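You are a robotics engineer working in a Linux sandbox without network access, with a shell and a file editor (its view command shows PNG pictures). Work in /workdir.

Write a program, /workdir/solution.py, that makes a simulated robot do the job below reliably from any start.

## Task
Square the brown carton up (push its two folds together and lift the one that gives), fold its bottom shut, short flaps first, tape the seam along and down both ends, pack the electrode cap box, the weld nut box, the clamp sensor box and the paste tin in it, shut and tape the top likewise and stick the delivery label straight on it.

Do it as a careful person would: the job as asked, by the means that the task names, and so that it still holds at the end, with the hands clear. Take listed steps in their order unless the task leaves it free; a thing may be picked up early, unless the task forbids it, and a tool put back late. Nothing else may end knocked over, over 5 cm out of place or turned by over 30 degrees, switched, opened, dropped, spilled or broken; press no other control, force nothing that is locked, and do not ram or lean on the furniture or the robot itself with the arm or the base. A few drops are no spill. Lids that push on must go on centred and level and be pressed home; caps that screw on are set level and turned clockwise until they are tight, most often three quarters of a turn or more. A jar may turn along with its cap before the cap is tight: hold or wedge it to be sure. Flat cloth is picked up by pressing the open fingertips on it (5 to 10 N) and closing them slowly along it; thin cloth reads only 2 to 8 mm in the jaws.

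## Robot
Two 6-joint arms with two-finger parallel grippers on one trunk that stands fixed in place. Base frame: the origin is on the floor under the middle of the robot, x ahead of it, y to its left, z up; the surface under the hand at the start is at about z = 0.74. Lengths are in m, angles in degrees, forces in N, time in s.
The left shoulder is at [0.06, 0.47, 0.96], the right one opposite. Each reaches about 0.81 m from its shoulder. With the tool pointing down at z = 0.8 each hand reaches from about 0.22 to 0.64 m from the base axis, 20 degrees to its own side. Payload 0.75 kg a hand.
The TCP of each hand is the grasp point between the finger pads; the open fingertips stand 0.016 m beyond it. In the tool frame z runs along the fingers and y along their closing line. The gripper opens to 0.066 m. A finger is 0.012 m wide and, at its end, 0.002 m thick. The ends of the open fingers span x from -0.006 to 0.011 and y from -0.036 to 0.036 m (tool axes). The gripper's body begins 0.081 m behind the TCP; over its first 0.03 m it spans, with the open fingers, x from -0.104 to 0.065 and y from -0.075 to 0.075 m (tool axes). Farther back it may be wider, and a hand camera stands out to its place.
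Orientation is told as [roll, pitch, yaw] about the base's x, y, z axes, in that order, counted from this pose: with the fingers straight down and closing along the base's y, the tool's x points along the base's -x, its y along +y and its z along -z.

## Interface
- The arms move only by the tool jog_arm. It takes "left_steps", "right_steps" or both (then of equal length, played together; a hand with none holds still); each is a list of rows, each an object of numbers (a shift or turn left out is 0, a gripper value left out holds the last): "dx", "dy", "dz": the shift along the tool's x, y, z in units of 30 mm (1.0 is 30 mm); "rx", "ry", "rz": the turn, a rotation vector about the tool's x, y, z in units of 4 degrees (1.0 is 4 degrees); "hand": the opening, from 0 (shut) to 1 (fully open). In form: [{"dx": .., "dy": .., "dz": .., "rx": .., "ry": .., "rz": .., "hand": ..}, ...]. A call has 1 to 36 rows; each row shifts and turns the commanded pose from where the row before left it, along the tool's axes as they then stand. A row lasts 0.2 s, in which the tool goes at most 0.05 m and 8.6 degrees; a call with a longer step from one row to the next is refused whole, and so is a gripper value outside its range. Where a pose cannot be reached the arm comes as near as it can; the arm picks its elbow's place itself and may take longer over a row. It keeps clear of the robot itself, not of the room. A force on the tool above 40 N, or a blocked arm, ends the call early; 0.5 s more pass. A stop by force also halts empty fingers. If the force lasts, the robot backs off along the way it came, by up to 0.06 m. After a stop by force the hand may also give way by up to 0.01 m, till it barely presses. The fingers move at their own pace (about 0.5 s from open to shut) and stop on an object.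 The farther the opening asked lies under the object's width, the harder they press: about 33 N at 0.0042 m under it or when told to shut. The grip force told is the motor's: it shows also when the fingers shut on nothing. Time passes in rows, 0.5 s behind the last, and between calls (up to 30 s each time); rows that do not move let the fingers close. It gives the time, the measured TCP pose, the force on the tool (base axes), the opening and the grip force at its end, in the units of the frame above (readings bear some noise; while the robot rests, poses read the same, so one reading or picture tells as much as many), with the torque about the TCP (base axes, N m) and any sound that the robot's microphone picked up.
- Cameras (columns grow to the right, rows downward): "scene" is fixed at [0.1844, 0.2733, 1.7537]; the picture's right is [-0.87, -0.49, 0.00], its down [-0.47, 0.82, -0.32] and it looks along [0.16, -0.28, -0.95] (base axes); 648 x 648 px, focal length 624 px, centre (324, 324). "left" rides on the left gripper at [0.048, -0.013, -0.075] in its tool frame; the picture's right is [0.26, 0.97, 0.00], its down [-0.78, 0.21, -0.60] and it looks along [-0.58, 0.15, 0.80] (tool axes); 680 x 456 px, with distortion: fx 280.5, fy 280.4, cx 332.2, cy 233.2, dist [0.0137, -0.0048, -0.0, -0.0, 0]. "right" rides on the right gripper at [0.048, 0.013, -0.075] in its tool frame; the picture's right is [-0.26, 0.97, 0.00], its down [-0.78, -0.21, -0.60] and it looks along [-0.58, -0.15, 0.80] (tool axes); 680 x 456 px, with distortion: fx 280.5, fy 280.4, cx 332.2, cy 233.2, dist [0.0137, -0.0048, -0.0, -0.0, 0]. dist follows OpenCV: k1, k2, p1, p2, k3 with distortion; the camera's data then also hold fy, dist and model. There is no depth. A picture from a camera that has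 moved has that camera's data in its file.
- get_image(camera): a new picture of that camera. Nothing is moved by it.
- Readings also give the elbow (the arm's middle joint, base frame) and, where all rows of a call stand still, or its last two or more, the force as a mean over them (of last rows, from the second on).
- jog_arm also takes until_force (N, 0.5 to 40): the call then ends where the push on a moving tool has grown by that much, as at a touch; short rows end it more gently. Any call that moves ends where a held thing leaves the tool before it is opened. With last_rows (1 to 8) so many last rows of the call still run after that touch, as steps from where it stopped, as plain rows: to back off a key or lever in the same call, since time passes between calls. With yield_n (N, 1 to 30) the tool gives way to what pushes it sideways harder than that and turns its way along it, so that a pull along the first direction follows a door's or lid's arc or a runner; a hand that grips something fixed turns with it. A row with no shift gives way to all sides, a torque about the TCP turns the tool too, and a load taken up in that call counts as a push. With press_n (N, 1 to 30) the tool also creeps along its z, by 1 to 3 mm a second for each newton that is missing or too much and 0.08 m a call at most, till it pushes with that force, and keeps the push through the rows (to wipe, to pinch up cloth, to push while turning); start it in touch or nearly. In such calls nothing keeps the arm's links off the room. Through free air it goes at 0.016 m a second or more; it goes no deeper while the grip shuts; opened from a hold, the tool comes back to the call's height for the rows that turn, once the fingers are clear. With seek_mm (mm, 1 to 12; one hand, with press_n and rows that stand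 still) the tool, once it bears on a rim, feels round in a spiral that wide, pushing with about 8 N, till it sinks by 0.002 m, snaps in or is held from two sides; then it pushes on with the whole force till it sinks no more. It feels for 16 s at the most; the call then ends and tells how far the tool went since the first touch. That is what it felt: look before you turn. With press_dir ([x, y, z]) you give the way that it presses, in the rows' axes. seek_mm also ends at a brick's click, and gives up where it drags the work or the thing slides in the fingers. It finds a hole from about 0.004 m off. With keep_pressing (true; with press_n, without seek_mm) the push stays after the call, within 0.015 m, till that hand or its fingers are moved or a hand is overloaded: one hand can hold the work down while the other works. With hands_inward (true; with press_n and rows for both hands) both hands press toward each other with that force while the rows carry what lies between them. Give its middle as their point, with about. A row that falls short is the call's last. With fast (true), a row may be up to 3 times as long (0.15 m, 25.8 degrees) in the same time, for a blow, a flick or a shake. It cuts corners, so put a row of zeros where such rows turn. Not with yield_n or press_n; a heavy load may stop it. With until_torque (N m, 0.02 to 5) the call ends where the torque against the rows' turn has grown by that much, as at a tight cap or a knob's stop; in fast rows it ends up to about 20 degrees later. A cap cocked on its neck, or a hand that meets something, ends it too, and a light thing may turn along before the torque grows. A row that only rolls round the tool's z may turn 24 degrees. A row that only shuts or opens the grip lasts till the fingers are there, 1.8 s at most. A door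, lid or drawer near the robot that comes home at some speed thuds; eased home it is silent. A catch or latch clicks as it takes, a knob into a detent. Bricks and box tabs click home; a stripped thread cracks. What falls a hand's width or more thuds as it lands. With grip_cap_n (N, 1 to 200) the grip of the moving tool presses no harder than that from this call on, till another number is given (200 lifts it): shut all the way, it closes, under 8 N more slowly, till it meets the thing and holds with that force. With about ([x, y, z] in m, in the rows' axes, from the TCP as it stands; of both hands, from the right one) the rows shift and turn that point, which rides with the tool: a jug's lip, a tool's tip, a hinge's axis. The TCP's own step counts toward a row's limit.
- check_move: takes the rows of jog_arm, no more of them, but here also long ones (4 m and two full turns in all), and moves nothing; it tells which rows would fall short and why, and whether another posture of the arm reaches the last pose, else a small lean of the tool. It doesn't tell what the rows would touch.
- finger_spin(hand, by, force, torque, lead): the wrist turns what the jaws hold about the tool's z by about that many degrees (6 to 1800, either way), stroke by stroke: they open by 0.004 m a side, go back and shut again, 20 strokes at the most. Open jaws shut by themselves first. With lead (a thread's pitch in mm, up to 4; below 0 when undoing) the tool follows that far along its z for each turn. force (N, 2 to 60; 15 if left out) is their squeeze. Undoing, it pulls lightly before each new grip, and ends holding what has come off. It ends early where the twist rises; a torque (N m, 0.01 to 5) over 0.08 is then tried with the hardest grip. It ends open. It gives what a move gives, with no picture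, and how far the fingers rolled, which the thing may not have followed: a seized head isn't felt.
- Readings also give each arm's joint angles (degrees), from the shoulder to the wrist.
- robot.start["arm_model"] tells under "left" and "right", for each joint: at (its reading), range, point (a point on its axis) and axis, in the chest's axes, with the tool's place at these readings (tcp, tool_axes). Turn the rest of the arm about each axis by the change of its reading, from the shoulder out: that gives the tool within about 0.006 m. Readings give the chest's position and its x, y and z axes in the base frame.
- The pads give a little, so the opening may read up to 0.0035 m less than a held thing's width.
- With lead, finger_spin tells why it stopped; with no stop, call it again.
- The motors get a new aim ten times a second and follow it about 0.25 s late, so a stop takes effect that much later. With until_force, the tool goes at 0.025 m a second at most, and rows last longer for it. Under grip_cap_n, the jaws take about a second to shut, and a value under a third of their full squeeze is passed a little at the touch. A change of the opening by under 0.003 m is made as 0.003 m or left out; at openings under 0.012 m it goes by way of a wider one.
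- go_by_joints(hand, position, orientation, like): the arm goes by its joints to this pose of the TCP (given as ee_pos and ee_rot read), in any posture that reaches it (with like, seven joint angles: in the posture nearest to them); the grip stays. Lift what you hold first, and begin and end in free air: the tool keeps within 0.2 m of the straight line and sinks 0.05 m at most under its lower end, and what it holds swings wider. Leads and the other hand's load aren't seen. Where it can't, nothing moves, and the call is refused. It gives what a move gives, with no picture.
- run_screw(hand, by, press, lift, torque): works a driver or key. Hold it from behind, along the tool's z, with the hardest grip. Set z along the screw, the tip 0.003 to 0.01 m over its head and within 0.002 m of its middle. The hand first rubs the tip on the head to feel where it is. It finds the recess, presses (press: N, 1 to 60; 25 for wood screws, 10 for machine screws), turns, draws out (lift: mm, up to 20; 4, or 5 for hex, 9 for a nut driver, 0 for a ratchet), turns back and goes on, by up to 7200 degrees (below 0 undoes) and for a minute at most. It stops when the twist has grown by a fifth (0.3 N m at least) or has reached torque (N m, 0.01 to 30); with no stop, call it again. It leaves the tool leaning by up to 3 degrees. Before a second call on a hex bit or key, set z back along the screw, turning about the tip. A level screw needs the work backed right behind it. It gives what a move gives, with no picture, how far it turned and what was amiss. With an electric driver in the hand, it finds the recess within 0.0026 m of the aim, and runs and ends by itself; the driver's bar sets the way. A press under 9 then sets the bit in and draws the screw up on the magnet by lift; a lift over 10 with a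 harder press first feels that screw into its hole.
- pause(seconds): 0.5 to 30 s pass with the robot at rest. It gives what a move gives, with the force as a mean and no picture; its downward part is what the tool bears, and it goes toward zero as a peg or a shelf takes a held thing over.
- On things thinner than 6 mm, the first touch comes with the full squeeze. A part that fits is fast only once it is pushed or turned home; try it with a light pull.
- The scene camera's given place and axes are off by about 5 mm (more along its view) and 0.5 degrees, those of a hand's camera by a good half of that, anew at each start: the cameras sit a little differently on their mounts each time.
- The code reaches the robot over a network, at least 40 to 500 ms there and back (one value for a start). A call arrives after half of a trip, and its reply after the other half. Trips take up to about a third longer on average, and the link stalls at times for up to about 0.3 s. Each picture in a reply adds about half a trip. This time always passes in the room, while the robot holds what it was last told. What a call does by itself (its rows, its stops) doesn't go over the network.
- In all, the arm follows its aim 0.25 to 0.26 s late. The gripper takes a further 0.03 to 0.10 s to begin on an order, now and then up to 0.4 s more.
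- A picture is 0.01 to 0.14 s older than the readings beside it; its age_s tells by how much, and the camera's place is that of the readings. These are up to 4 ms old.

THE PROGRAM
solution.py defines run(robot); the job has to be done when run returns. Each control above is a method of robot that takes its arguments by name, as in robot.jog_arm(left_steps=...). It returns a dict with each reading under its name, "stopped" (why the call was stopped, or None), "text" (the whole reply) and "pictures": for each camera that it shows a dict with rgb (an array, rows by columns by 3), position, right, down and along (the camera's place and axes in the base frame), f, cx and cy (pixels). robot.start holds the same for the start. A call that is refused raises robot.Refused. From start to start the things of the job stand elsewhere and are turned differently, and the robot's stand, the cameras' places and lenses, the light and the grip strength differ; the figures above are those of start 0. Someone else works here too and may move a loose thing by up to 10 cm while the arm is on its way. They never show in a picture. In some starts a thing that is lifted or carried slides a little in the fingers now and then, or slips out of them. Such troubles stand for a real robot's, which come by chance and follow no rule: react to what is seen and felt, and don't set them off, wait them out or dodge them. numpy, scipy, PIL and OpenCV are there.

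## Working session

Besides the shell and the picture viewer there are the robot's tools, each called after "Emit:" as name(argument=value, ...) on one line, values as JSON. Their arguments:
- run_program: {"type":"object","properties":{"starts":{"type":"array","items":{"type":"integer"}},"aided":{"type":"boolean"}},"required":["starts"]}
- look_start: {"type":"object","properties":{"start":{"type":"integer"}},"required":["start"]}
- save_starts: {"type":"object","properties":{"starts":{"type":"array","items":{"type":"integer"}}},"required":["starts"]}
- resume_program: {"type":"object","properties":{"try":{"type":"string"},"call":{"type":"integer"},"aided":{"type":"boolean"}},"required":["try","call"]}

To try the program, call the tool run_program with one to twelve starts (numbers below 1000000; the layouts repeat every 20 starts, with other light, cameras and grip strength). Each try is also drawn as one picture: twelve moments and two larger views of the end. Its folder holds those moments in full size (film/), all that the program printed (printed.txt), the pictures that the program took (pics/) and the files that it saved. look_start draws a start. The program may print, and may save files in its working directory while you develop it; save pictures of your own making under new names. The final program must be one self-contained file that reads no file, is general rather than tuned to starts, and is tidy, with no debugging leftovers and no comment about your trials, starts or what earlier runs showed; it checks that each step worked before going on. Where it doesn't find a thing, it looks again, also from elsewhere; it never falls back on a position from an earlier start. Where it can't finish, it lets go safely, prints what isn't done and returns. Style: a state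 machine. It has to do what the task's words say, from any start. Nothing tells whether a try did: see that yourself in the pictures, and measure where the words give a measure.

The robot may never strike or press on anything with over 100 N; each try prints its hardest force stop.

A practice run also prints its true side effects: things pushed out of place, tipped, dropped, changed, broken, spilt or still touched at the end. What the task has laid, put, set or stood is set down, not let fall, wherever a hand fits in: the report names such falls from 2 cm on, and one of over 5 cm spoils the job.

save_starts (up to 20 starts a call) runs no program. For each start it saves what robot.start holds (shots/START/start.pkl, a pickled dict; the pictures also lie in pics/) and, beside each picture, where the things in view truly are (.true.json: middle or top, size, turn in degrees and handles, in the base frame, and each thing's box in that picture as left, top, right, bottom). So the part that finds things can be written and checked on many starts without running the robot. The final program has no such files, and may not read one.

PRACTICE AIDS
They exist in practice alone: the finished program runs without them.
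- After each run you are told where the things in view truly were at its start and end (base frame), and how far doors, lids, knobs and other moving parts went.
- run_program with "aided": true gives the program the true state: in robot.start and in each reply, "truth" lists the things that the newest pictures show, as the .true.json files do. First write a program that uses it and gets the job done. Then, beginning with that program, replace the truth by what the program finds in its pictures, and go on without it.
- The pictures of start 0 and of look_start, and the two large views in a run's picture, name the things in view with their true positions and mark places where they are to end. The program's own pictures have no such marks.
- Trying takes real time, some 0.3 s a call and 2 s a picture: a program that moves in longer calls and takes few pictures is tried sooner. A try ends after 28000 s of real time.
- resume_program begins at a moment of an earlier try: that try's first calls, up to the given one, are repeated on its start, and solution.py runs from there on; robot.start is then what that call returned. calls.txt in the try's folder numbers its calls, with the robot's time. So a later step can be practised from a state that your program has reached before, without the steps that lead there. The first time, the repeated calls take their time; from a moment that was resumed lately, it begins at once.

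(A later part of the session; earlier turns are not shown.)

```bash
cd /workdir; ls; ls dev src; cat src/10_math.py src/15_solids.py
```

```text
__pycache__
dev
pics
runs
shots
solution.py
src
start0
v
dev:
core.py
e1.py
e10.py
e11.py
e12.py
e13.py
e14.py
e15.py
e16.py
e17.py
e18.py
e19.py
e2.py
e20.py
e21.py
e22.py
e23.py
e24.py
e25.py
e26.py
e2b.py
e3.py
e4.py
e5.py
e6.py
e7.py
e8.py
e9.py
fit.py
fit2.py
fric.py
hooks.py
lay.py
lib.py
mk.sh
mk2.sh
mont.py
off.py
ov.py
sfm.py
stiff.py
two.sh

src:
10_math.py
15_solids.py
20_arms.py
import cv2
import numpy as np
from scipy import sparse
from scipy.optimize import least_squares
from scipy.sparse.linalg import spsolve

X, Y, Z = np.eye(3)
TABLE = 0.74
SIDES = {"left": -1.0, "right": 1.0}


class Failed(Exception):
    """A step did not work."""


# ---------------------------------------------------------------- geometry

def vec(*values):
    return np.array(values, float)


def norm(v):
    return float(np.linalg.norm(v))


def unit(v):
    return np.asarray(v, float) / norm(v)


def cosd(angle):
    return np.cos(np.radians(angle))


def sind(angle):
    return np.sin(np.radians(angle))


def wrap(angle, period=360.0):
    return (angle + period / 2) % period - period / 2


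def heading(v):
    return float(np.degrees(np.arctan2(v[1], v[0])))


def turn(rotvec):
    """Rotation matrix of a rotation vector in degrees."""
    return cv2.Rodrigues(np.radians(np.asarray(rotvec, float)))[0]


def rotvec(rotation):
    return np.degrees(cv2.Rodrigues(np.ascontiguousarray(rotation))[0].ravel())


def axes_zx(z, x):
    z = unit(z)
    x = unit(x - z * (x @ z))
    return np.column_stack([x, np.cross(z, x), z])


def axes_zy(z, y):
    z = unit(z)
    y = unit(y - z * (y @ z))
    return np.column_stack([np.cross(y, z), y, z])


class Pose:
    """A place p and axes R. pose @ pose chains two, pose(point) maps points."""

    def __init__(self, p=(0, 0, 0), R=np.eye(3)):
        self.p = np.array(p, float)
        self.R = np.array(R, float)

    def __matmul__(self, other):
        return Pose(self.p + self.R @ other.p, self.R @ other.R)

    def __call__(self, *points):
        points = np.asarray(points[0] if len(points) == 1 else points, float)
        return points @ self.R.T + self.p

    def __add__(self, shift):
        return Pose(self.p + shift, self.R)

    def inverse(self):
        return Pose(-self.R.T @ self.p, self.R.T)

    def toward(self, other, part):
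        return Pose(self.p + part * (other.p - self.p), self.R @ turn(part * rotvec(self.R.T @ other.R)))

    def gap(self, other):
        """Distance and angle to another pose."""
        return norm(other.p - self.p), norm(rotvec(self.R.T @ other.R))


def level(p, yaw):
    return Pose(p, turn(yaw * Z))


DOWN = np.diag([-1.0, 1.0, -1.0])
FINGERTIP = vec(0, 0, 0.016)
FULL_OPENING = 0.066


def tool_at(point, R, held=FINGERTIP):
    """The tool pose with axes R that puts the tool's point `held` at `point`."""
    return Pose(np.asarray(point, float) - R @ held, R)


def from_euler(angles):
    roll, pitch, yaw = angles
    return turn(yaw * Z) @ turn(pitch * Y) @ turn(roll * X) @ DOWN


def to_euler(R):
    M = R @ DOWN
    return np.degrees([np.arctan2(M[2, 1], M[2, 2]), -np.arcsin(np.clip(M[2, 0], -1, 1)),
                       np.arctan2(M[1, 0], M[0, 0])])


# ---------------------------------------------------------------- solids

class Solid:
    """A block with its middle and axes at `pose`."""

    def __init__(self, pose, size):
        self.pose = pose
        self.size = np.array(size, float)

    def moved(self, pose):
        return Solid(pose @ self.pose, self.size)

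    def skin(self, spacing):
        """Points spread over its faces."""
        ticks = [np.linspace(-0.5, 0.5, int(np.ceil(length / spacing)) + 1) for length in self.size]
        grid = np.stack(np.meshgrid(*ticks), -1).reshape(-1, 3)
        return self.pose(grid[np.abs(grid).max(1) > 0.499] * self.size)


def span(xs, ys, zs):
    low, high = np.sort([xs, ys, zs]).T
    return Solid(Pose((low + high) / 2), high - low)


class Crowd:
    """Solids gathered for quick tests of distance."""

    def __init__(self, solids):
        self.middles = np.array([s.pose.p for s in solids]).reshape(-1, 3)
        self.axes = np.array([s.pose.R for s in solids]).reshape(-1, 3, 3)
        self.halves = np.array([s.size / 2 for s in solids]).reshape(-1, 1, 3)

    def distance(self, points, horizon=0.06):
        """The least distance from the points to a solid: below zero inside one, and `horizon` at the most."""
        middle = points.mean(0)
        radius = np.linalg.norm(points - middle, axis=1).max()
        near = self.distances(middle[None], slice(None))[:, 0] < radius + horizon
        return min(horizon, float(self.distances(points, near).min())) if near.any() else horizon

    def distances(self, points, chosen):
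        over = np.abs((points - self.middles[chosen, None]) @ self.axes[chosen]) - self.halves[chosen]
        return np.linalg.norm(np.maximum(over, 0), axis=2) + np.minimum(over.max(2), 0)


WRIST_PARTS = [span((-0.026, 0.026), (-0.075, 0.075), (-0.112, -0.081)),
               span((0.026, 0.066), (-0.03, 0.03), (-0.112, -0.078)),
               span((-0.107, -0.026), (-0.022, 0.022), (-0.13, -0.081)),
               span((-0.045, 0.035), (-0.036, 0.036), (-0.22, -0.112))]
WRIST_SKIN = np.vstack([part.skin(0.02) for part in WRIST_PARTS])
FINGER_SKIN = np.array([(x * (1 + 22 * back), y * (0.003 + 0.38 * back), 0.016 - back)
                        for back in np.linspace(0, 0.09, 8) for x in (-0.006, 0.009) for y in (0, 1)])
FOREARM_PART = span((-0.032, 0.032), (-0.036, 0.036), (-0.33, 0))
FOREARM_SKIN = FOREARM_PART.skin(0.04)
FURNITURE = [span((-0.5, 1.2), (-1.2, 1.2), (0.5, TABLE)), span((-0.5, 0.165), (-0.7, 0.7), (0.5, 0.835))]


def hand_skin(width):
    finger = FINGER_SKIN + Y * width / 2
    return np.vstack([WRIST_SKIN, finger, finger * (1, -1, 1)])


def hand_solids(width):
    return WRIST_PARTS + [span((-0.012, 0.016), (-width / 2 - 0.014, width / 2 + 0.014), (-0.025, 0.016)),
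                          span((-0.018, 0.026), (-width / 2 - 0.034, width / 2 + 0.034), (-0.081, -0.025))]


# ---------------------------------------------------------------- the carton's shape

LENGTH, WIDTH, HEIGHT, CARD = 0.24, 0.17, 0.101, 0.004
WALLS = ("front", "right", "back", "left")
HINGE = {"front": 0.0505, "back": 0.0505, "left": 0.047, "right": 0.047}
FLAP = {"front": 0.087, "back": 0.087, "left": 0.086, "right": 0.086}
HALF_LENGTH, HALF_WIDTH, HALF_HEIGHT = LENGTH / 2 + CARD, WIDTH / 2 + CARD, HEIGHT / 2 + CARD / 2


class Carton:
    """The carton in its own axes: x across, y along its length, z through its open ends.

    `spread` is the angle between the front and the left wall: 0 when flat, 90 when square.
    `flaps[end, wall]` is the angle of a flap, 0 when open and 90 when shut; `end` is 1 at +z, else -1.
    """

    def __init__(self, pose, spread=90.0, flaps=None):
        self.pose = pose
        self.spread = spread
        self.flaps = dict(flaps or {(end, wall): 0.0 for end in (1, -1) for wall in WALLS})

    def changed(self, pose=None, spread=None, **upper):
        flaps = {**self.flaps, **{(1, wall): angle for wall, angle in upper.items()}}
        return Carton(pose or self.pose, self.spread if spread is None else spread, flaps)

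    def fold(self, name):
        """A fold between two walls, named by the wall that follows it."""
        across = WIDTH / 2 * vec(sind(self.spread), -cosd(self.spread), 0)
        x, y = {"front": (-1, 1), "right": (-1, -1), "back": (1, -1), "left": (1, 1)}[name]
        return x * across + y * LENGTH / 2 * Y

    def wall(self, name):
        """The middle of a wall; x points out of the carton."""
        start, end = self.fold(name), self.fold(WALLS[(WALLS.index(name) + 1) % 4])
        R = axes_zy(Z, end - start)
        return self.pose @ Pose((start + end) / 2 + R[:, 0] * CARD / 2, R)

    def flap(self, end, name, angle=None):
        """The middle of a flap's crease; x points out of its outer face and z toward its free edge."""
        angle = self.flaps[end, name] if angle is None else angle
        return self.wall(name) @ Pose(R=np.diag([1.0, end, end])) @ Pose(HINGE[name] * Z, turn(-angle * Y))

    def panels(self):
        panels = {}
        for name in WALLS:
            long = name in ("front", "back")
            panels[name] = Solid(self.wall(name), (CARD, LENGTH if long else WIDTH, HEIGHT))
            for end in (1, -1):
                panels[end, name] = Solid(self.flap(end, name) @ Pose(FLAP[name] / 2 * Z),
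                                          (CARD, LENGTH if long else WIDTH - 0.006, FLAP[name]))
        return panels

    def solids(self):
        return list(self.panels().values())
```

```bash
cd /workdir; cat src/20_arms.py; cat dev/hooks.py; cat dev/mk2.sh; cat dev/off.py
```

```text
# ---------------------------------------------------------------- arms

UPPER_ARM, FOREARM, HAND = vec(0.06, 0, 0.3), 0.3, 0.2
JOINT_RANGE = np.array([[-165, 165], [-98, 67], [17, 173], [-168, 168], [-98, 112], [-168, 168]], float)
FRICTION = vec(0.11, 0.12, 0.36, 0.22, 0.22, 0.16)
FRICTION_PER_NM = vec(0, 0.08, 0, 0, 0, 0)
SAG_PER_NM = vec(0, 0.18, 0.06, 0.7, 0.3, 0.8)
GIVE_PER_NM = vec(0.85, 0.22, 0.25, 1.0, 0.8, 1.0)


def shoulder(side):
    return vec(0.06, -0.47 * SIDES[side], 0.96)


def chain(side, q):
    """Tool pose, and a point on each joint's axis with that axis."""
    s = SIDES[side]
    base = turn(s * q[0] * Z)
    upper = base @ turn(q[1] * Y)
    fore = base @ turn((q[1] + q[2]) * Y)
    elbow = shoulder(side) + upper @ UPPER_ARM
    wrist = elbow + FOREARM * fore[:, 2]
    rolled = fore @ turn(s * q[3] * Z)
    R = rolled @ turn(q[4] * Y) @ turn(s * q[5] * Z)
    points = np.array([shoulder(side), shoulder(side), elbow, wrist, wrist, wrist])
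    axes = np.array([s * Z, base[:, 1], base[:, 1], s * fore[:, 2], rolled[:, 1], s * R[:, 2]])
    return Pose(wrist + HAND * R[:, 2], R), points, axes


def forward(side, q):
    return chain(side, q)[0]


def inverse(side, pose, near=None):
    """Joint angles for a tool pose (nearest to `near`, else with the wrist bent down), or None."""
    s = SIDES[side]
    w = pose.p - HAND * pose.R[:, 2] - shoulder(side)
    a, b = norm(UPPER_ARM), FOREARM
    cosine = (w @ w - a * a - b * b) / (2 * a * b)
    if abs(cosine) > 1:
        return None
    bend, crank = np.degrees(np.arccos(cosine)), heading(UPPER_ARM[[2, 0]])
    lean = heading((w[2], np.hypot(w[0], w[1]))) - heading((a + b * cosine, b * sind(bend))) - crank
    M = (turn(heading(w) * Z) @ turn((lean + bend + crank) * Y)).T @ pose.R
    pitch = np.degrees(np.arccos(np.clip(M[2, 2], -1, 1)))
    roll, spin = heading(M[:2, 2]), heading((-M[2, 0], M[2, 1]))
    options = [vec(s * heading(w), lean, bend + crank, s * wrap(roll + flip), sign * pitch, s * wrap(spin + flip))
               for flip, sign in ((0, 1), (180, -1))]
    q = options[0] if near is None else min(options, key=lambda q: np.abs(q - near).sum())
    return q if np.all(q >= JOINT_RANGE[:, 0]) and np.all(q <= JOINT_RANGE[:, 1]) else None


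def weight_torques(side, q, load=(0.0, (0, 0, 0))):
    """The torque of the arm's and its load's weight about each joint."""
    tool, points, axes = chain(side, q)
    masses = [(2, 0.8, (points[1] + points[2]) / 2), (3, 0.9, (points[2] + points[3]) / 2),
              (6, 0.75, tool(-0.015, 0, -0.105)), (6, load[0], tool(load[1]))]
    torques = np.zeros(6)
    for joints, mass, centre in masses:
        arm = centre - points[:joints]
        torques[:joints] += 9.81 * mass * (axes[:joints, 1] * arm[:, 0] - axes[:joints, 0] * arm[:, 1])
    return torques


def push_torques(side, q, force, point):
    """The joint torques with which the tool's `point` pushes with `force`."""
    tool, points, axes = chain(side, q)
    return np.cross(axes, tool(point) - points) @ force


class Arm:
    """One arm. Poses are true ones: the joints' zero errors, sag and friction are allowed for."""

    def __init__(self, side):
        self.side = side
        self.zero = np.zeros(6)
        self.load = (0.0, (0, 0, 0))
        self.point = FINGERTIP
        self.carried = []

    def read(self, reply):
        self.angles = np.delete(np.array(reply[self.side + "_joint angles"], float), 2)
        self.reading = Pose(reply[self.side + "_ee_pos"], from_euler(reply[self.side + "_ee_rot"]))
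        self.force = np.array(reply[self.side + "_wrist_force"], float)
        self.width = float(reply[self.side + "_width"])

    @property
    def pose(self):
        return forward(self.side, self.angles + self.zero)

    @property
    def goal(self):
        return forward(self.side, self.q)

    def take_measured(self):
        """The robot has set its command to where the arm is."""
        self.sent = self.reading
        self.lead, self.trim, self.push = np.zeros(6), np.zeros(6), np.zeros(3)
        self.q = self.angles + self.zero

    def command_for(self, q):
        """Step the goal to q; gives the joint angles to ask for so that the arm gets there."""
        self.lead = np.clip(self.lead + (q - self.q) / 0.2, -1, 1)
        self.q = q
        torques = weight_torques(self.side, q, self.load)
        friction = FRICTION + FRICTION_PER_NM * np.abs(torques)
        give = GIVE_PER_NM * push_torques(self.side, q, self.push, self.point)
        return q - self.zero + self.trim - SAG_PER_NM * torques + self.lead * friction + give

    def frames(self, q):
        tool, points, axes = chain(self.side, q)
        return tool, Pose(points[3], axes_zy(points[3] - points[2], axes[4]))

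    def solids(self, q=None, width=None):
        tool, forearm = self.frames(self.q if q is None else q)
        parts = hand_solids(self.width if width is None else width) + self.carried
        return [part.moved(tool) for part in parts] + [FOREARM_PART.moved(forearm)]

    def clearance(self, q, crowd, width):
        tool, forearm = self.frames(q)
        return min(crowd.distance(tool(hand_skin(width))), crowd.distance(forearm(FOREARM_SKIN)),
                   *(crowd.distance(tool(part.skin(0.02))) for part in self.carried))

    def line(self, start, poses):
        path = [start]
        for pose in poses:
            q = inverse(self.side, pose, path[-1])
            if q is None or np.abs(q - path[-1]).max() > 60:
                raise Failed(f"the {self.side} arm cannot follow its path")
            path.append(q)
        return path[1:]


def other(side):
    return "left" if side == "right" else "right"


def joint_steps(side, start, end, step, swing):
    """Even steps of the joints, in each of which the tool goes and turns no more than so much."""
    samples = [forward(side, q) for q in np.linspace(start, end, 7)]
    count = max(6 * max(d / step, a / swing) for d, a in (a.gap(b) for a, b in zip(samples, samples[1:])))
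    count = max(count, np.abs(end - start).max() / (1.6 * swing), 1)
    return list(np.linspace(start, end, int(np.ceil(count)) + 1)[1:])


def find_route(arm, end, crowd, width, margin):
    """Joint angles, from where the arm is to `end`, between which it moves clear of the crowd."""
    side, start = arm.side, arm.q
    ends = [(forward(side, q)(FINGERTIP), arm.clearance(q, crowd, width)) for q in (start, end)]

    def free(a, b):
        steps = joint_steps(side, a, b, 0.015, 5.0)
        for q in steps[::-4] + steps:
            tip = forward(side, q)(FINGERTIP)
            needed = min(margin, *(gap - 0.003 + 0.1 * norm(tip - at) for at, gap in ends))
            if arm.clearance(q, crowd, width) < needed:
                return False
        return True

    if free(start, end):
        return [start, end]
    chance = np.random.default_rng(0)

    def aside(q):
        for _ in range(20):
            pose = forward(side, q)
            shift = chance.uniform(0, 0.12) * Z - chance.uniform(0, 0.08) * pose.R[:, 2] + chance.normal(0, 0.03, 3)
            found = inverse(side, pose + shift, q)
            if found is not None:
                return found
        return q - chance.uniform(3, 15) * np.eye(6)[1]

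    def cost(route):
        return sum(norm((b - a) * (1, 1, 1, 0.4, 0.4, 0.25)) for a, b in zip(route, route[1:]))

    for stops in (1, 2, 3):
        routes = [[start] + [aside(start + (end - start) * part) for part in parts] + [end]
                  for parts in np.sort(np.clip(chance.uniform(-0.4, 1.4, (40 * stops, stops)), 0, 1))]
        for route in sorted(routes, key=cost):
            if all(free(a, b) for a, b in zip(route, route[1:])):
                return route
    raise Failed(f"the {side} arm finds no free way")


class Arms:
    """Both arms, moved together through jog_arm."""

    def __init__(self, robot):
        self.robot = robot
        self.left, self.right = Arm("left"), Arm("right")
        self.arms = {"left": self.left, "right": self.right}
        self.note(robot.start)
        for arm in self.arms.values():
            arm.take_measured()

    def __getitem__(self, side):
        return self.arms[side]

    def note(self, reply):
        self.reply = reply
        for arm in self.arms.values():
            arm.read(reply)

    def anchor(self, side):
        """Give a free arm its goal as an absolute pose, so that later steps count from a known place."""
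        arm = self[side]
        q = arm.command_for(arm.q)
        arm.sent = forward(side, q)
        self.note(self.robot.go_by_joints(hand=side, position=arm.sent.p.tolist(),
                                          orientation=to_euler(arm.sent.R).tolist(),
                                          like=np.insert(q, 2, 0).tolist()))

    def play(self, paths, openings=None, pushes=None, **options):
        """Run joint paths of equal length. Gives the reason of a stop, or None."""
        openings = openings or {}
        count = len(next(iter(paths.values())))
        rows, goals = {side: [] for side in paths}, []
        sent = {side: self[side].sent for side in paths}
        for i in range(count):
            for side, push in (pushes or {}).items():
                self[side].push = self[side].push + (push - self[side].push) / (count - i)
            targets = {side: forward(side, self[side].command_for(path[i])) for side, path in paths.items()}
            gaps = [sent[side].gap(targets[side]) for side in paths]
            parts = int(np.ceil(max(max(d / 0.048, a / 8.3, 1e-6) for d, a in gaps)))
            for k in range(parts):
                for side in paths:
                    before = sent[side]
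                    sent[side] = before.toward(targets[side], 1 / (parts - k))
                    step = before.inverse() @ sent[side]
                    row = dict(zip(("dx", "dy", "dz", "rx", "ry", "rz"),
                                   (*(step.p / 0.03).tolist(), *(rotvec(step.R) / 4).tolist())))
                    if side in openings:
                        widths = np.atleast_1d(openings[side])
                        width = np.interp((i + 1) / count, np.linspace(0, 1, len(widths)), widths)
                        row["hand"] = float(np.clip(width / FULL_OPENING, 0, 1))
                    rows[side].append(row)
                goals.append(dict(sent))
        for first in range(0, len(goals), 36):
            steps = {side + "_steps": rows[side][first:first + 36] for side in paths}
            self.note(self.robot.jog_arm(**steps, **options))
            for side in paths:
                self[side].sent = goals[first:first + 36][-1][side]
            if self.reply["stopped"]:
                for arm in self.arms.values():
                    arm.take_measured()
                return self.reply["stopped"]
        return None

    def move(self, left=None, right=None, step=0.03, swing=7.0, rows=1, openings=None, about=FINGERTIP, **options):
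        """Straight moves of the tool's point `about` through a pose or a list of poses for each hand."""
        legs = {side: poses if isinstance(poses, list) else [poses]
                for side, poses in (("left", left), ("right", right)) if poses is not None}
        point, back = Pose(about), Pose(-np.asarray(about))
        at = {side: self[side].goal @ point for side in legs}
        poses = {side: [] for side in legs}
        for k in range(max(map(len, legs.values()))):
            to = {side: way[min(k, len(way) - 1)] @ point for side, way in legs.items()}
            gaps = [at[side].gap(to[side]) for side in legs]
            count = max(rows, *(int(np.ceil(max(d / step, a / swing) - 1e-6)) for d, a in gaps))
            for side in legs:
                poses[side] += [at[side].toward(to[side], i / count) @ back for i in range(1, count + 1)]
            at = to
        return self.play({side: self[side].line(self[side].q, poses[side]) for side in legs}, openings, **options)

    def travel(self, side, goal, things, width=None, margin=0.025):
        """A free move to a pose or to joint angles, round the things and the other arm."""
        arm = self[side]
        end = inverse(side, goal) if isinstance(goal, Pose) else goal
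        if end is None:
            raise Failed(f"a pose is out of the {side} arm's reach")
        crowd = Crowd(things + FURNITURE + self[other(side)].solids())
        last = arm.width if width is None else width
        if arm.clearance(end, crowd, last) < 0:
            raise Failed(f"there is no room where the {side} hand is to go")
        narrow = min(arm.width, last)
        stops = find_route(arm, end, crowd, narrow, margin)
        path = [arm.q] * int((arm.width - narrow) / 0.025)
        path += [q for a, b in zip(stops, stops[1:]) for q in joint_steps(side, a, b, 0.04, 7.5)]
        widths = [narrow] * (len(path) + 1) + [last] * 2 * (last > narrow)
        if self.play({side: path + [end] * 2 * (last > narrow)}, None if width is None else {side: widths}):
            raise Failed(f"the {side} arm met something on its way")

    def grip(self, side, width, **options):
        row = {"hand": float(np.clip(width / FULL_OPENING, 0, 1))}
        self.note(self.robot.jog_arm(**{side + "_steps": [row]}, **options))


import pickle,copy,glob,json
np.set_printoptions(precision=4,suppress=True,linewidth=200)
V=vec
ZERO={7:{'left':V(-0.3,0.1,0.1,0.7,0.7,-0.2),'right':V(-0.9,-0.1,0.2,2.9,0.4,-3.6)},5:{'left':V(-1.3,-0.7,0,5.1,0.1,-1.3),'right':V(-0.5,-0.4,0.1,0.4,1.5,-1.8)}}
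class DA(Arms):
    flaps=True
    def __init__(s,robot,start,frm=None):
        s.T={}; s.wl=[]; s.hist=[]; s.mem={}; Arms.__init__(s,robot)
        for a in SIDES: s[a].zero=ZERO[start][a]; s[a].take_measured()
        if frm:
            s.hist=[h for h in pickle.load(open(glob.glob('/workdir/runs/%03d_start%d/state.pkl'%(frm,start))[0],'rb')) if h[0]<=robot.start['time']+1e-6]
            for a in SIDES:
                for k,v in s.hist[-1][1][a].items(): setattr(s[a],k,Pose(*v) if k=='sent' else copy.deepcopy(v))
            s.mem=copy.deepcopy(s.hist[-1][2])
        else:
            for a in SIDES: s.anchor(a)
    def keep(s):
        s.hist.append(copy.deepcopy((s.reply['time'],{a:dict(sent=(s[a].sent.p,s[a].sent.R),q=s[a].q,lead=s[a].lead,trim=s[a].trim,load=s[a].load,push=s[a].push,point=s[a].point) for a in SIDES},s.mem))); pickle.dump(s.hist,open('state.pkl','wb'))
    def tr(s,r):
        if 'truth' in r: s.T={t['name'].replace('brown carton ',''):t for t in r['truth']}; s.mem['T']={**s.mem.get('T',{}),**s.T}
    def note(s,r):
        Arms.note(s,r); s.tr(r)
        t=[l for l in r.get('text','').split('\n') if l and not l.startswith(('left_','right_','chest','time','truth')) and 'allow a turn' not in l and 'stops so far' not in l]
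        if t and r is not s.robot.start: print('  NOTE',' | '.join(t)[:300])
    def play(s,*a,**k):
        r=Arms.play(s,*a,**k); s.keep()
        for n in SIDES: s.wl.append((n,(s[n].sent.p,s[n].sent.R),s[n].angles,s[n].force,np.array(s.reply[n+'_wrist_torque']),s[n].q-s[n].zero,s[n].lead))
        pickle.dump(s.wl,open('wl.pkl','wb')); return r
    def anchor(s,a): Arms.anchor(s,a); s.keep()
    def pics(s,n=None,cams='s'):
        for c in('scene','right','left'):
            if c[0] in cams:
                r=s.robot.get_image(camera=c); s.tr(r); p=r['pictures'][c]
                if n:
                    cv2.imwrite('%s_%s.png'%(n,c[0]),p['rgb'][:,:,::-1]); pickle.dump((p,{k:v for k,v in s.reply.items() if k not in('pictures','text')},r.get('truth')),open('%s_%s.pkl'%(n,c[0]),'wb'))
    def box(s):
        for a,b in (('left wall','right wall'),('brown carton','back wall')):
            if a in s.T and b in s.T: return (np.array(s.T[a]['centre'])+s.T[b]['centre'])/2
    def st(s,tag='',arms='lr'):
        t='%s t%.0f'%(tag,s.reply['time'])
        for a in SIDES:
            if a[0] in arms: t+=' %s e%s r%s F%s'%(a[0].upper(),((s[a].pose.p-s[a].goal.p)*1000).round().astype(int).tolist(),rotvec(s[a].pose.R@s[a].goal.R.T).round().astype(int).tolist(),s[a].force.round().astype(int).tolist())
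        c=s.T.get('brown carton',{}); b=s.box(); t+=' box%s %s %s'%(None if b is None else (b*1000).round().astype(int).tolist(),c.get('yaw'),c.get('tilt'))
        for k,u in sorted(s.T.items() if s.flaps else []):
            if 'now' in u and abs(u['now'])>1.5 and k!='back wall' and not(k=='right wall' and 'left wall' in s.T): w=k.split(); t+=' %s%s:%.0f'%({'back':'K'}.get(w[0],w[0][0].upper()),w[1][0],u['now'])
        print(t.replace(', ',','))
def lean(side,t,roll=0):
    s=SIDES[side]; return axes_zx(V(0,s*sind(t),-cosd(t)),V(0,-s*cosd(t),-sind(t)))@turn(roll*Z)
def frame(d):
    T=d.T
    if 'left wall' in T and 'right wall' in T:
        l,r=np.array(T['left wall']['centre']),np.array(T['right wall']['centre']); return level((l+r)/2,heading(l-r)-90)
    l,r=np.array(T['back wall']['centre']),np.array(T['brown carton']['centre']); return level((l+r)/2,heading(l-r))
def tcarton(d,end='bottom'):
    "upright carton from truth"
    B=frame(d); T=d.T; fl={}
    for e,nm in ((1,end),(-1,'top' if end=='bottom' else 'bottom')):
        for w in WALLS:
            w2=w if end=='bottom' or w in('left','right') else {'front':'back','back':'front'}[w]
            fl[e,w]=T.get('%s %s flap'%(w2,nm),{}).get('now',d.mem.get('fl',{}).get((nm,w2),0)); d.mem.setdefault('fl',{})[nm,w2]=fl[e,w]
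    sp=d.mem['T']['left wall']['now']
    return Carton(B,sp if end=='bottom' else 180-sp,fl)
def tthings():
    t=[Solid(level(c,y),s) for c,s,y in (((.25,.025,.754),(.088,.04,.028),-2),((.396,.162,.759),(.07,.048,.038),2),((.404,.024,.757),(.095,.045,.034),56),((.276,.214,.758),(.056,.056,.037),0),((.51,.075,.778),(.15,.118,.076),0))]
    G=level((.285,-.599,.74),10)
    return t+[span((-.06,.25),(-.045,.085),(0,.056)).moved(G),span((.57,.8),(-.55,0),(.74,.85)),span((.66,.8),(-.55,0),(.74,1.0))]
GUN_PARTS=[span((-0.06,0.08),(-0.014,0.014),(-0.018,0.018)),span((0.073,0.181),(-0.026,0.082),(-0.03,0.026)),span((0.17,0.246),(-0.045,0.0),(-0.03,0.027))]
GRIP=Pose((0.043,0,-0.011),DOWN)@Pose(R=turn(-11*Y))
ROLLER=V(0.233,-0.0314,0.0)
def gunat(p,t,psi):
    "gun pose with roller at p"
    t=unit(t); u=-(cosd(psi)*Z+sind(psi)*t); w=-np.cross(t,Z); R=np.column_stack([u,np.cross(w,u),w]); return Pose(p-R@ROLLER,R)
def tgrip(d):
    "tool pose in the gun frame, from truth"
    g=d.T['red tape gun']; h=np.array(g['handles'][0]); c=np.array(g['centre']); T=d.right.pose; v=T.R[:,1]
    u=c-h; u=unit(u-v*(u@v)); G=Pose(h,np.column_stack([u,v,np.cross(u,v)])); P=G.inverse()@T
    print('grip',P.p,rotvec(P.R@DOWN.T).round(1),'v off',(c-h)@v); return P
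def names(d): print({k:(v.get('centre'),v.get('size')) for k,v in d.T.items() if 'tape' in k and 'gun' not in k})
CAM={n:Pose((0.048,s*0.013,-0.075),axes_zx(V(-0.58,-s*0.15,0.80),V(-s*0.26,0.97,0))) for n,s in SIDES.items()}
def lookq(d,n,eye,at,things,w=0.066):
    cr=Crowd(things+FURNITURE+d[other(n)].solids()); best=[]
    for roll in range(0,360,15):
        P=Pose(eye,axes_zx(at-eye,V(0.1,0.2,1))@turn(roll*Z)@turn(-14*X))@CAM[n].inverse(); q=inverse(n,P)
        if q is not None: best.append((min(d[n].clearance(q,cr,w),0.035)*1e4-np.abs(q-d[n].q).sum(),roll,q))
    return max(best)[2]
class TG:
    def __init__(s,d,B): s.d=d; s.B=B; d.right.carried=[p.moved(GRIP.inverse()) for p in GUN_PARTS]
    def cal(s,use=True):
        d=s.d; d.pics(); g=d.T['red tape gun']; h=np.array(g['handles'][0]); c=np.array(g['centre']); T=d.right.pose
        w=np.cross(c-h,T.R[:,1]); R=axes_zx(w,c-h)@turn(-10.5*Z); P=Pose(h,R).inverse()@T
        print('   grip',P.p,rotvec(P.R@DOWN.T).round(1),'roller',s.B.inverse()(Pose(h,R)(ROLLER)),'w %.4f'%d.right.width)
        if use: s.G=P; d.right.point=P.inverse()(ROLLER)
    def at(s,y,z,psi): return gunat(s.B(0,y,z),s.B.R[:,1],psi)@s.G
    def go(s,L,f,**k): s.d.move(right=[s.at(*l) for l in L],about=s.d.right.point,pushes={'right':s.B.R@V(0,*f)},**k)
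#!/bin/bash
cd /workdir; cat src/10_math.py src/15_solids.py src/20_arms.py dev/hooks.py dev/$1 > solution.py; python3 -m py_compile solution.py
import glob
for f in sorted(glob.glob('/workdir/src/[12]*.py')): exec(open(f).read())
exec(open('/workdir/dev/hooks.py').read())
def ikf(side,pose,near=None):
    J=JOINT_RANGE.copy(); JOINT_RANGE[:]=[-400,400]; q=inverse(side,pose,near); JOINT_RANGE[:]=J
    if q is None: return 'FAR'
    return str(q.round().astype(int).tolist())+('' if np.all(q>=J[:,0]) and np.all(q<=J[:,1]) else '!!')
```

```bash
cd /workdir; for f in e11 e15 e18 e25 e26; do echo "#### $f"; cat dev/$f.py; done; echo; cat dev/lay.py
```

```text
#### e11
def run(robot):
    d=DA(robot,7)
    d.pics(); h=0.122
    c=d.box(); g=c+Z*0.025
    def both(g,gap,roll=0):
        return dict(left=tool_at(g+Y*(h+gap/1000),lean('left',50,70)),right=tool_at(g-Y*(h+gap/1000),turn((roll-90)*Y)@lean('right',78,180)))
    op={'left':0,'right':0.055}
    d.travel(**both(g+Z*0.07,40),openings=op)
    d.move(**both(g,25),step=0.02,openings=op); d.pics()
    d.move(**both(g,2),step=0.006); d.st('touch')
    d.move(**both(g,2),rows=4,pushes={'left':-14*Y,'right':14*Y}); d.st('sq')
    g=V(0.36,-0.19,0.94)
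    d.move(**both(g,2),step=0.01); d.st('up')
    for a in (30,60,90):
        d.move(**both(g,2,a),swing=5); d.st(a)
    d.pics('a')
    g[2]=0.877
    d.move(**both(g,2,90),step=0.008); d.pics(); d.st('down')
    d.move(**both(g,2,90),rows=3,pushes={'left':0*Y,'right':0*Y})
    d.move(**both(g,30,90),step=0.006); d.pics('b','srl'); d.st('free')
    for k,u in d.T.items():
        if 'wall' in k or 'flap' in k or k=='brown carton': print(k,u.get('centre'),u.get('size'),u.get('now'))
#### e15
def run(robot):
    d=DA(robot,7,30)
    d.pics(); B=frame(d); print(B.p)
    W=lambda: tcarton(d).solids()+tthings()
    R0=0
    def c(a,rho,w,r=0.035,off=0.004,xp=0.053,out=0):
        o={}
        for n,s in SIDES.items():
            p=V(-(0.087-xp),-s*0.122,0.047)+r*V(0,s*sind(a),cosd(a))+off*V(0,-s*cosd(a),sind(a))+V(0,-s*out,out*0.4)
            o[n]=B@tool_at(p,lean(n,62,s*rho),V(0,-s*(w/2+0.001),0.016))
        return o
    def go(L,**k): return d.move(**{n:[o[n] for o in L] for n in SIDES},**k)
    def both(v): return {n:v for n in SIDES}
    def push(f): return {n:B.R@V(0,s*f[0],f[1]) for n,s in SIDES.items()}
    for n in SIDES: d.travel(n,c(0,0,0.066,r=0.05,off=0.03)[n],W(),0.066)
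    go([c(0,0,0.066,r=0.05,off=0.008)],step=0.01); d.st('pre')
    go([c(a,0,0.066,r=np.interp(a,[0,90],[0.05,0.035])) for a in range(7,46,7)],pushes=push((4,-3))); d.st(42)
    go([c(a,0,0.066,r=np.interp(a,[0,90],[0.05,0.035])) for a in range(49,100,7)],pushes=push((0,-6))); d.st(98)
    for rho in (30,45,60,75,90): go([c(98,rho,0.066,off=0.002)],swing=5); d.st('rho%d'%rho)
    d.pics('a','slr')
    for w in (0.055,0.045,0.035,0.028): go([c(98,90,w,off=0.002)],rows=3,openings=both(w)); d.st('w%.3f %.3f %.3f'%(w,d.left.width,d.right.width))
    d.pics('b','slr')
    go([c(98,90,0.066,off=0.002)],rows=6,openings=both([0.028,0.066])); d.st('open')
    go([c(90,90,0.066,off=0.006)],rows=2,pushes=push((0,0))); d.st('lift')
    go([c(90,90,0.066,off=0.006,out=0.09)],step=0.01); d.st('out'); d.pics('c')
#### e18
def run(robot):
    d=DA(robot,7,38)
    d.pics(); C=tcarton(d); B=C.pose; print(B.p)
    W=lambda: tcarton(d).solids()+tthings()
    def bk(a,out=0,be=20):
        F=C.flap(1,'back',a); z=cosd(be)*B.R[:,1]-sind(be)*F.R[:,2]
        return Pose(F(0,-0.115,0.066)-out*z,axes_zy(z,F.R[:,0]))
    d.travel('right',bk(0,0.05),W(),0.04); d.move(right=bk(0),step=0.012); d.st('pre'); d.grip('right',0); d.st('grip %.4f'%d.right.width)
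    for a0,a1 in ((0,25),(25,50),(50,75)):
        d.move(right=[bk(a) for a in np.linspace(a0,a1,5)[1:]],pushes={'right':-4*Z}); d.st(a1)
    R=B.R@lean('left',42); yy=0.085
    def fl(a,r,off=0.004): return tool_at(C.flap(1,'front',a)(off,-yy,r),R,V(0,-0.034,0.016))
    d.travel('left',fl(35,0.068,0.025),W(),0.066); d.st('pre')
    d.move(left=[fl(a,np.interp(a,[35,75],[0.068,0.056])) for a in np.linspace(35,75,8)],step=0.01,pushes={'left':V(2,0,-8)}); d.st('75')
    d.pics('a','sl')
    d.grip('right',0.012); d.move(right=bk(75,0.05),step=0.012); d.st('rel')
    d.move(left=tool_at(B(0,yy,0.055),R),step=0.004,pushes={'left':V(0,0,-18)}); d.st('shut'); d.pics('b','slr')
    G=level((0.285,-0.599,0.769),10)@Pose((0.043,0,-0.011),DOWN)
    d.travel('right',G+Z*0.07,W(),0.046); d.move(right=G,step=0.012); d.grip('right',0); print(d.right.width)
    d.right.carried=[p.moved(GRIP.inverse()) for p in GUN_PARTS]; d.right.load=(0.4,(-0.07,0.01,0))
    d.move(right=G+Z*0.12,step=0.015); d.st('lifted'); d.pics()
    d.travel('right',gunat(B(0,-0.155,0.01),B.R[:,1],0)@GRIP,tcarton(d).solids()+tthings()[:5]+tthings()[6:]); d.st('there'); d.pics('c','slr'); print(d.T.get('red tape gun'))
#### e25
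def run(robot):
    d=DA(robot,7,51); d.flaps=False
    d.pics(); B=frame(d); g=TG(d,B); g.cal(); W=tcarton(d).solids()+tthings()[:5]
    def rl(): return '%s'%((B.inverse()(d.right.pose(d.right.point))*1000).round())
    g.go([(0.145,0.0,55)],(0,0),step=0.004); d.st(rl())
    d.move(left=d.left.goal,rows=2,pushes={'left':0*Z}); d.st('rel')
    for k in range(3): d.move(left=d.left.goal+Z*0.01,step=0.008); d.st('lift')
    d.pics('a','s')
    arm=d.left; end=lookq(d,'left',V(0.47,0.11,0.93),B(0,0.13,0.02),W)
    stops=find_route(arm,end,Crowd(W+FURNITURE+d.right.solids()),0.0,0.015); print(np.array(stops).round())
    path=[q for a,b in zip(stops,stops[1:]) for q in joint_steps('left',a,b,0.04,7.5)]
    for i in range(0,len(path),3):
        d.play({'left':path[i:i+3]}); d.st('%d %s'%(i,arm.pose(FINGERTIP).round(3)),'l')
#### e26
def run(robot):
    d=DA(robot,7,51); d.flaps=False
    d.pics(); B=frame(d); g=TG(d,B); g.cal(); W=tcarton(d).solids()+tthings()[:5]
    def rl(): return '%s'%((B.inverse()(d.right.pose(d.right.point))*1000).round())
    print(d.left.width)
    for L in ((0.142,-0.005,55),(0.142,-0.025,55),(0.142,-0.045,55),(0.144,-0.06,52),(0.17,-0.04,40),(0.2,-0.02,30),(0.22,0.03,10),(0.24,0.07,0),(0.26,0.11,-10),(0.28,0.15,-20),(0.30,0.19,-20)):
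        g.go([L],(0,0),step=0.008); d.st(rl(),'r')
    d.pics('a','s')

from lib import *
import glob
def layout(s):
    T={}
    for f in glob.glob('/workdir/shots/%d/pics/*.true.json'%s):
        t=json.load(open(f)); t=t if isinstance(t,list) else t.get('things',t)
        for u in t: T[u['name'].replace('brown carton ','')]=u
    return T
if __name__=='__main__':
  for s in range(20):
    T=layout(s)
    if 'brown carton' not in T: print(s,{k:v['centre'][:2] for k,v in T.items() if 'wall' in k}); continue
    c=T['brown carton']; a=np.radians(c['yaw']); e=-V(np.cos(a),np.sin(a),0); f=np.cross(e,Z); o=np.array(c['centre']); A=o+0.12*e
    loc=lambda p:(int(1000*(np.array(p)-A)@f),int(1000*(np.array(p)-A)@e))
    w=A+0.2*(0.57*e+0.82*Z)+0.016*Z
    t='%2d A(%.2f,%.2f) yaw%4d reach %.3f size%s'%(s,A[0],A[1],c['yaw']+90,np.linalg.norm(w-V(.06,.47,.96)),c['size'][:2] if c['size'][:2]!=[.24,.101] else '')
    for k,n in (('red tape gun','gun'),('leaflet','leaf'),('label feeder','feed'),('electrode cap box','cap'),('weld nut box','nut'),('clamp sensor box','clamp'),('paste tin','tin')):
        t+=' %s%s'%(n,(loc(T[k]['centre'])+((int(T[k]['yaw']),) if n in('gun','leaf') else ())) if k in T else '-')
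    print(t.replace(', ',','))
```

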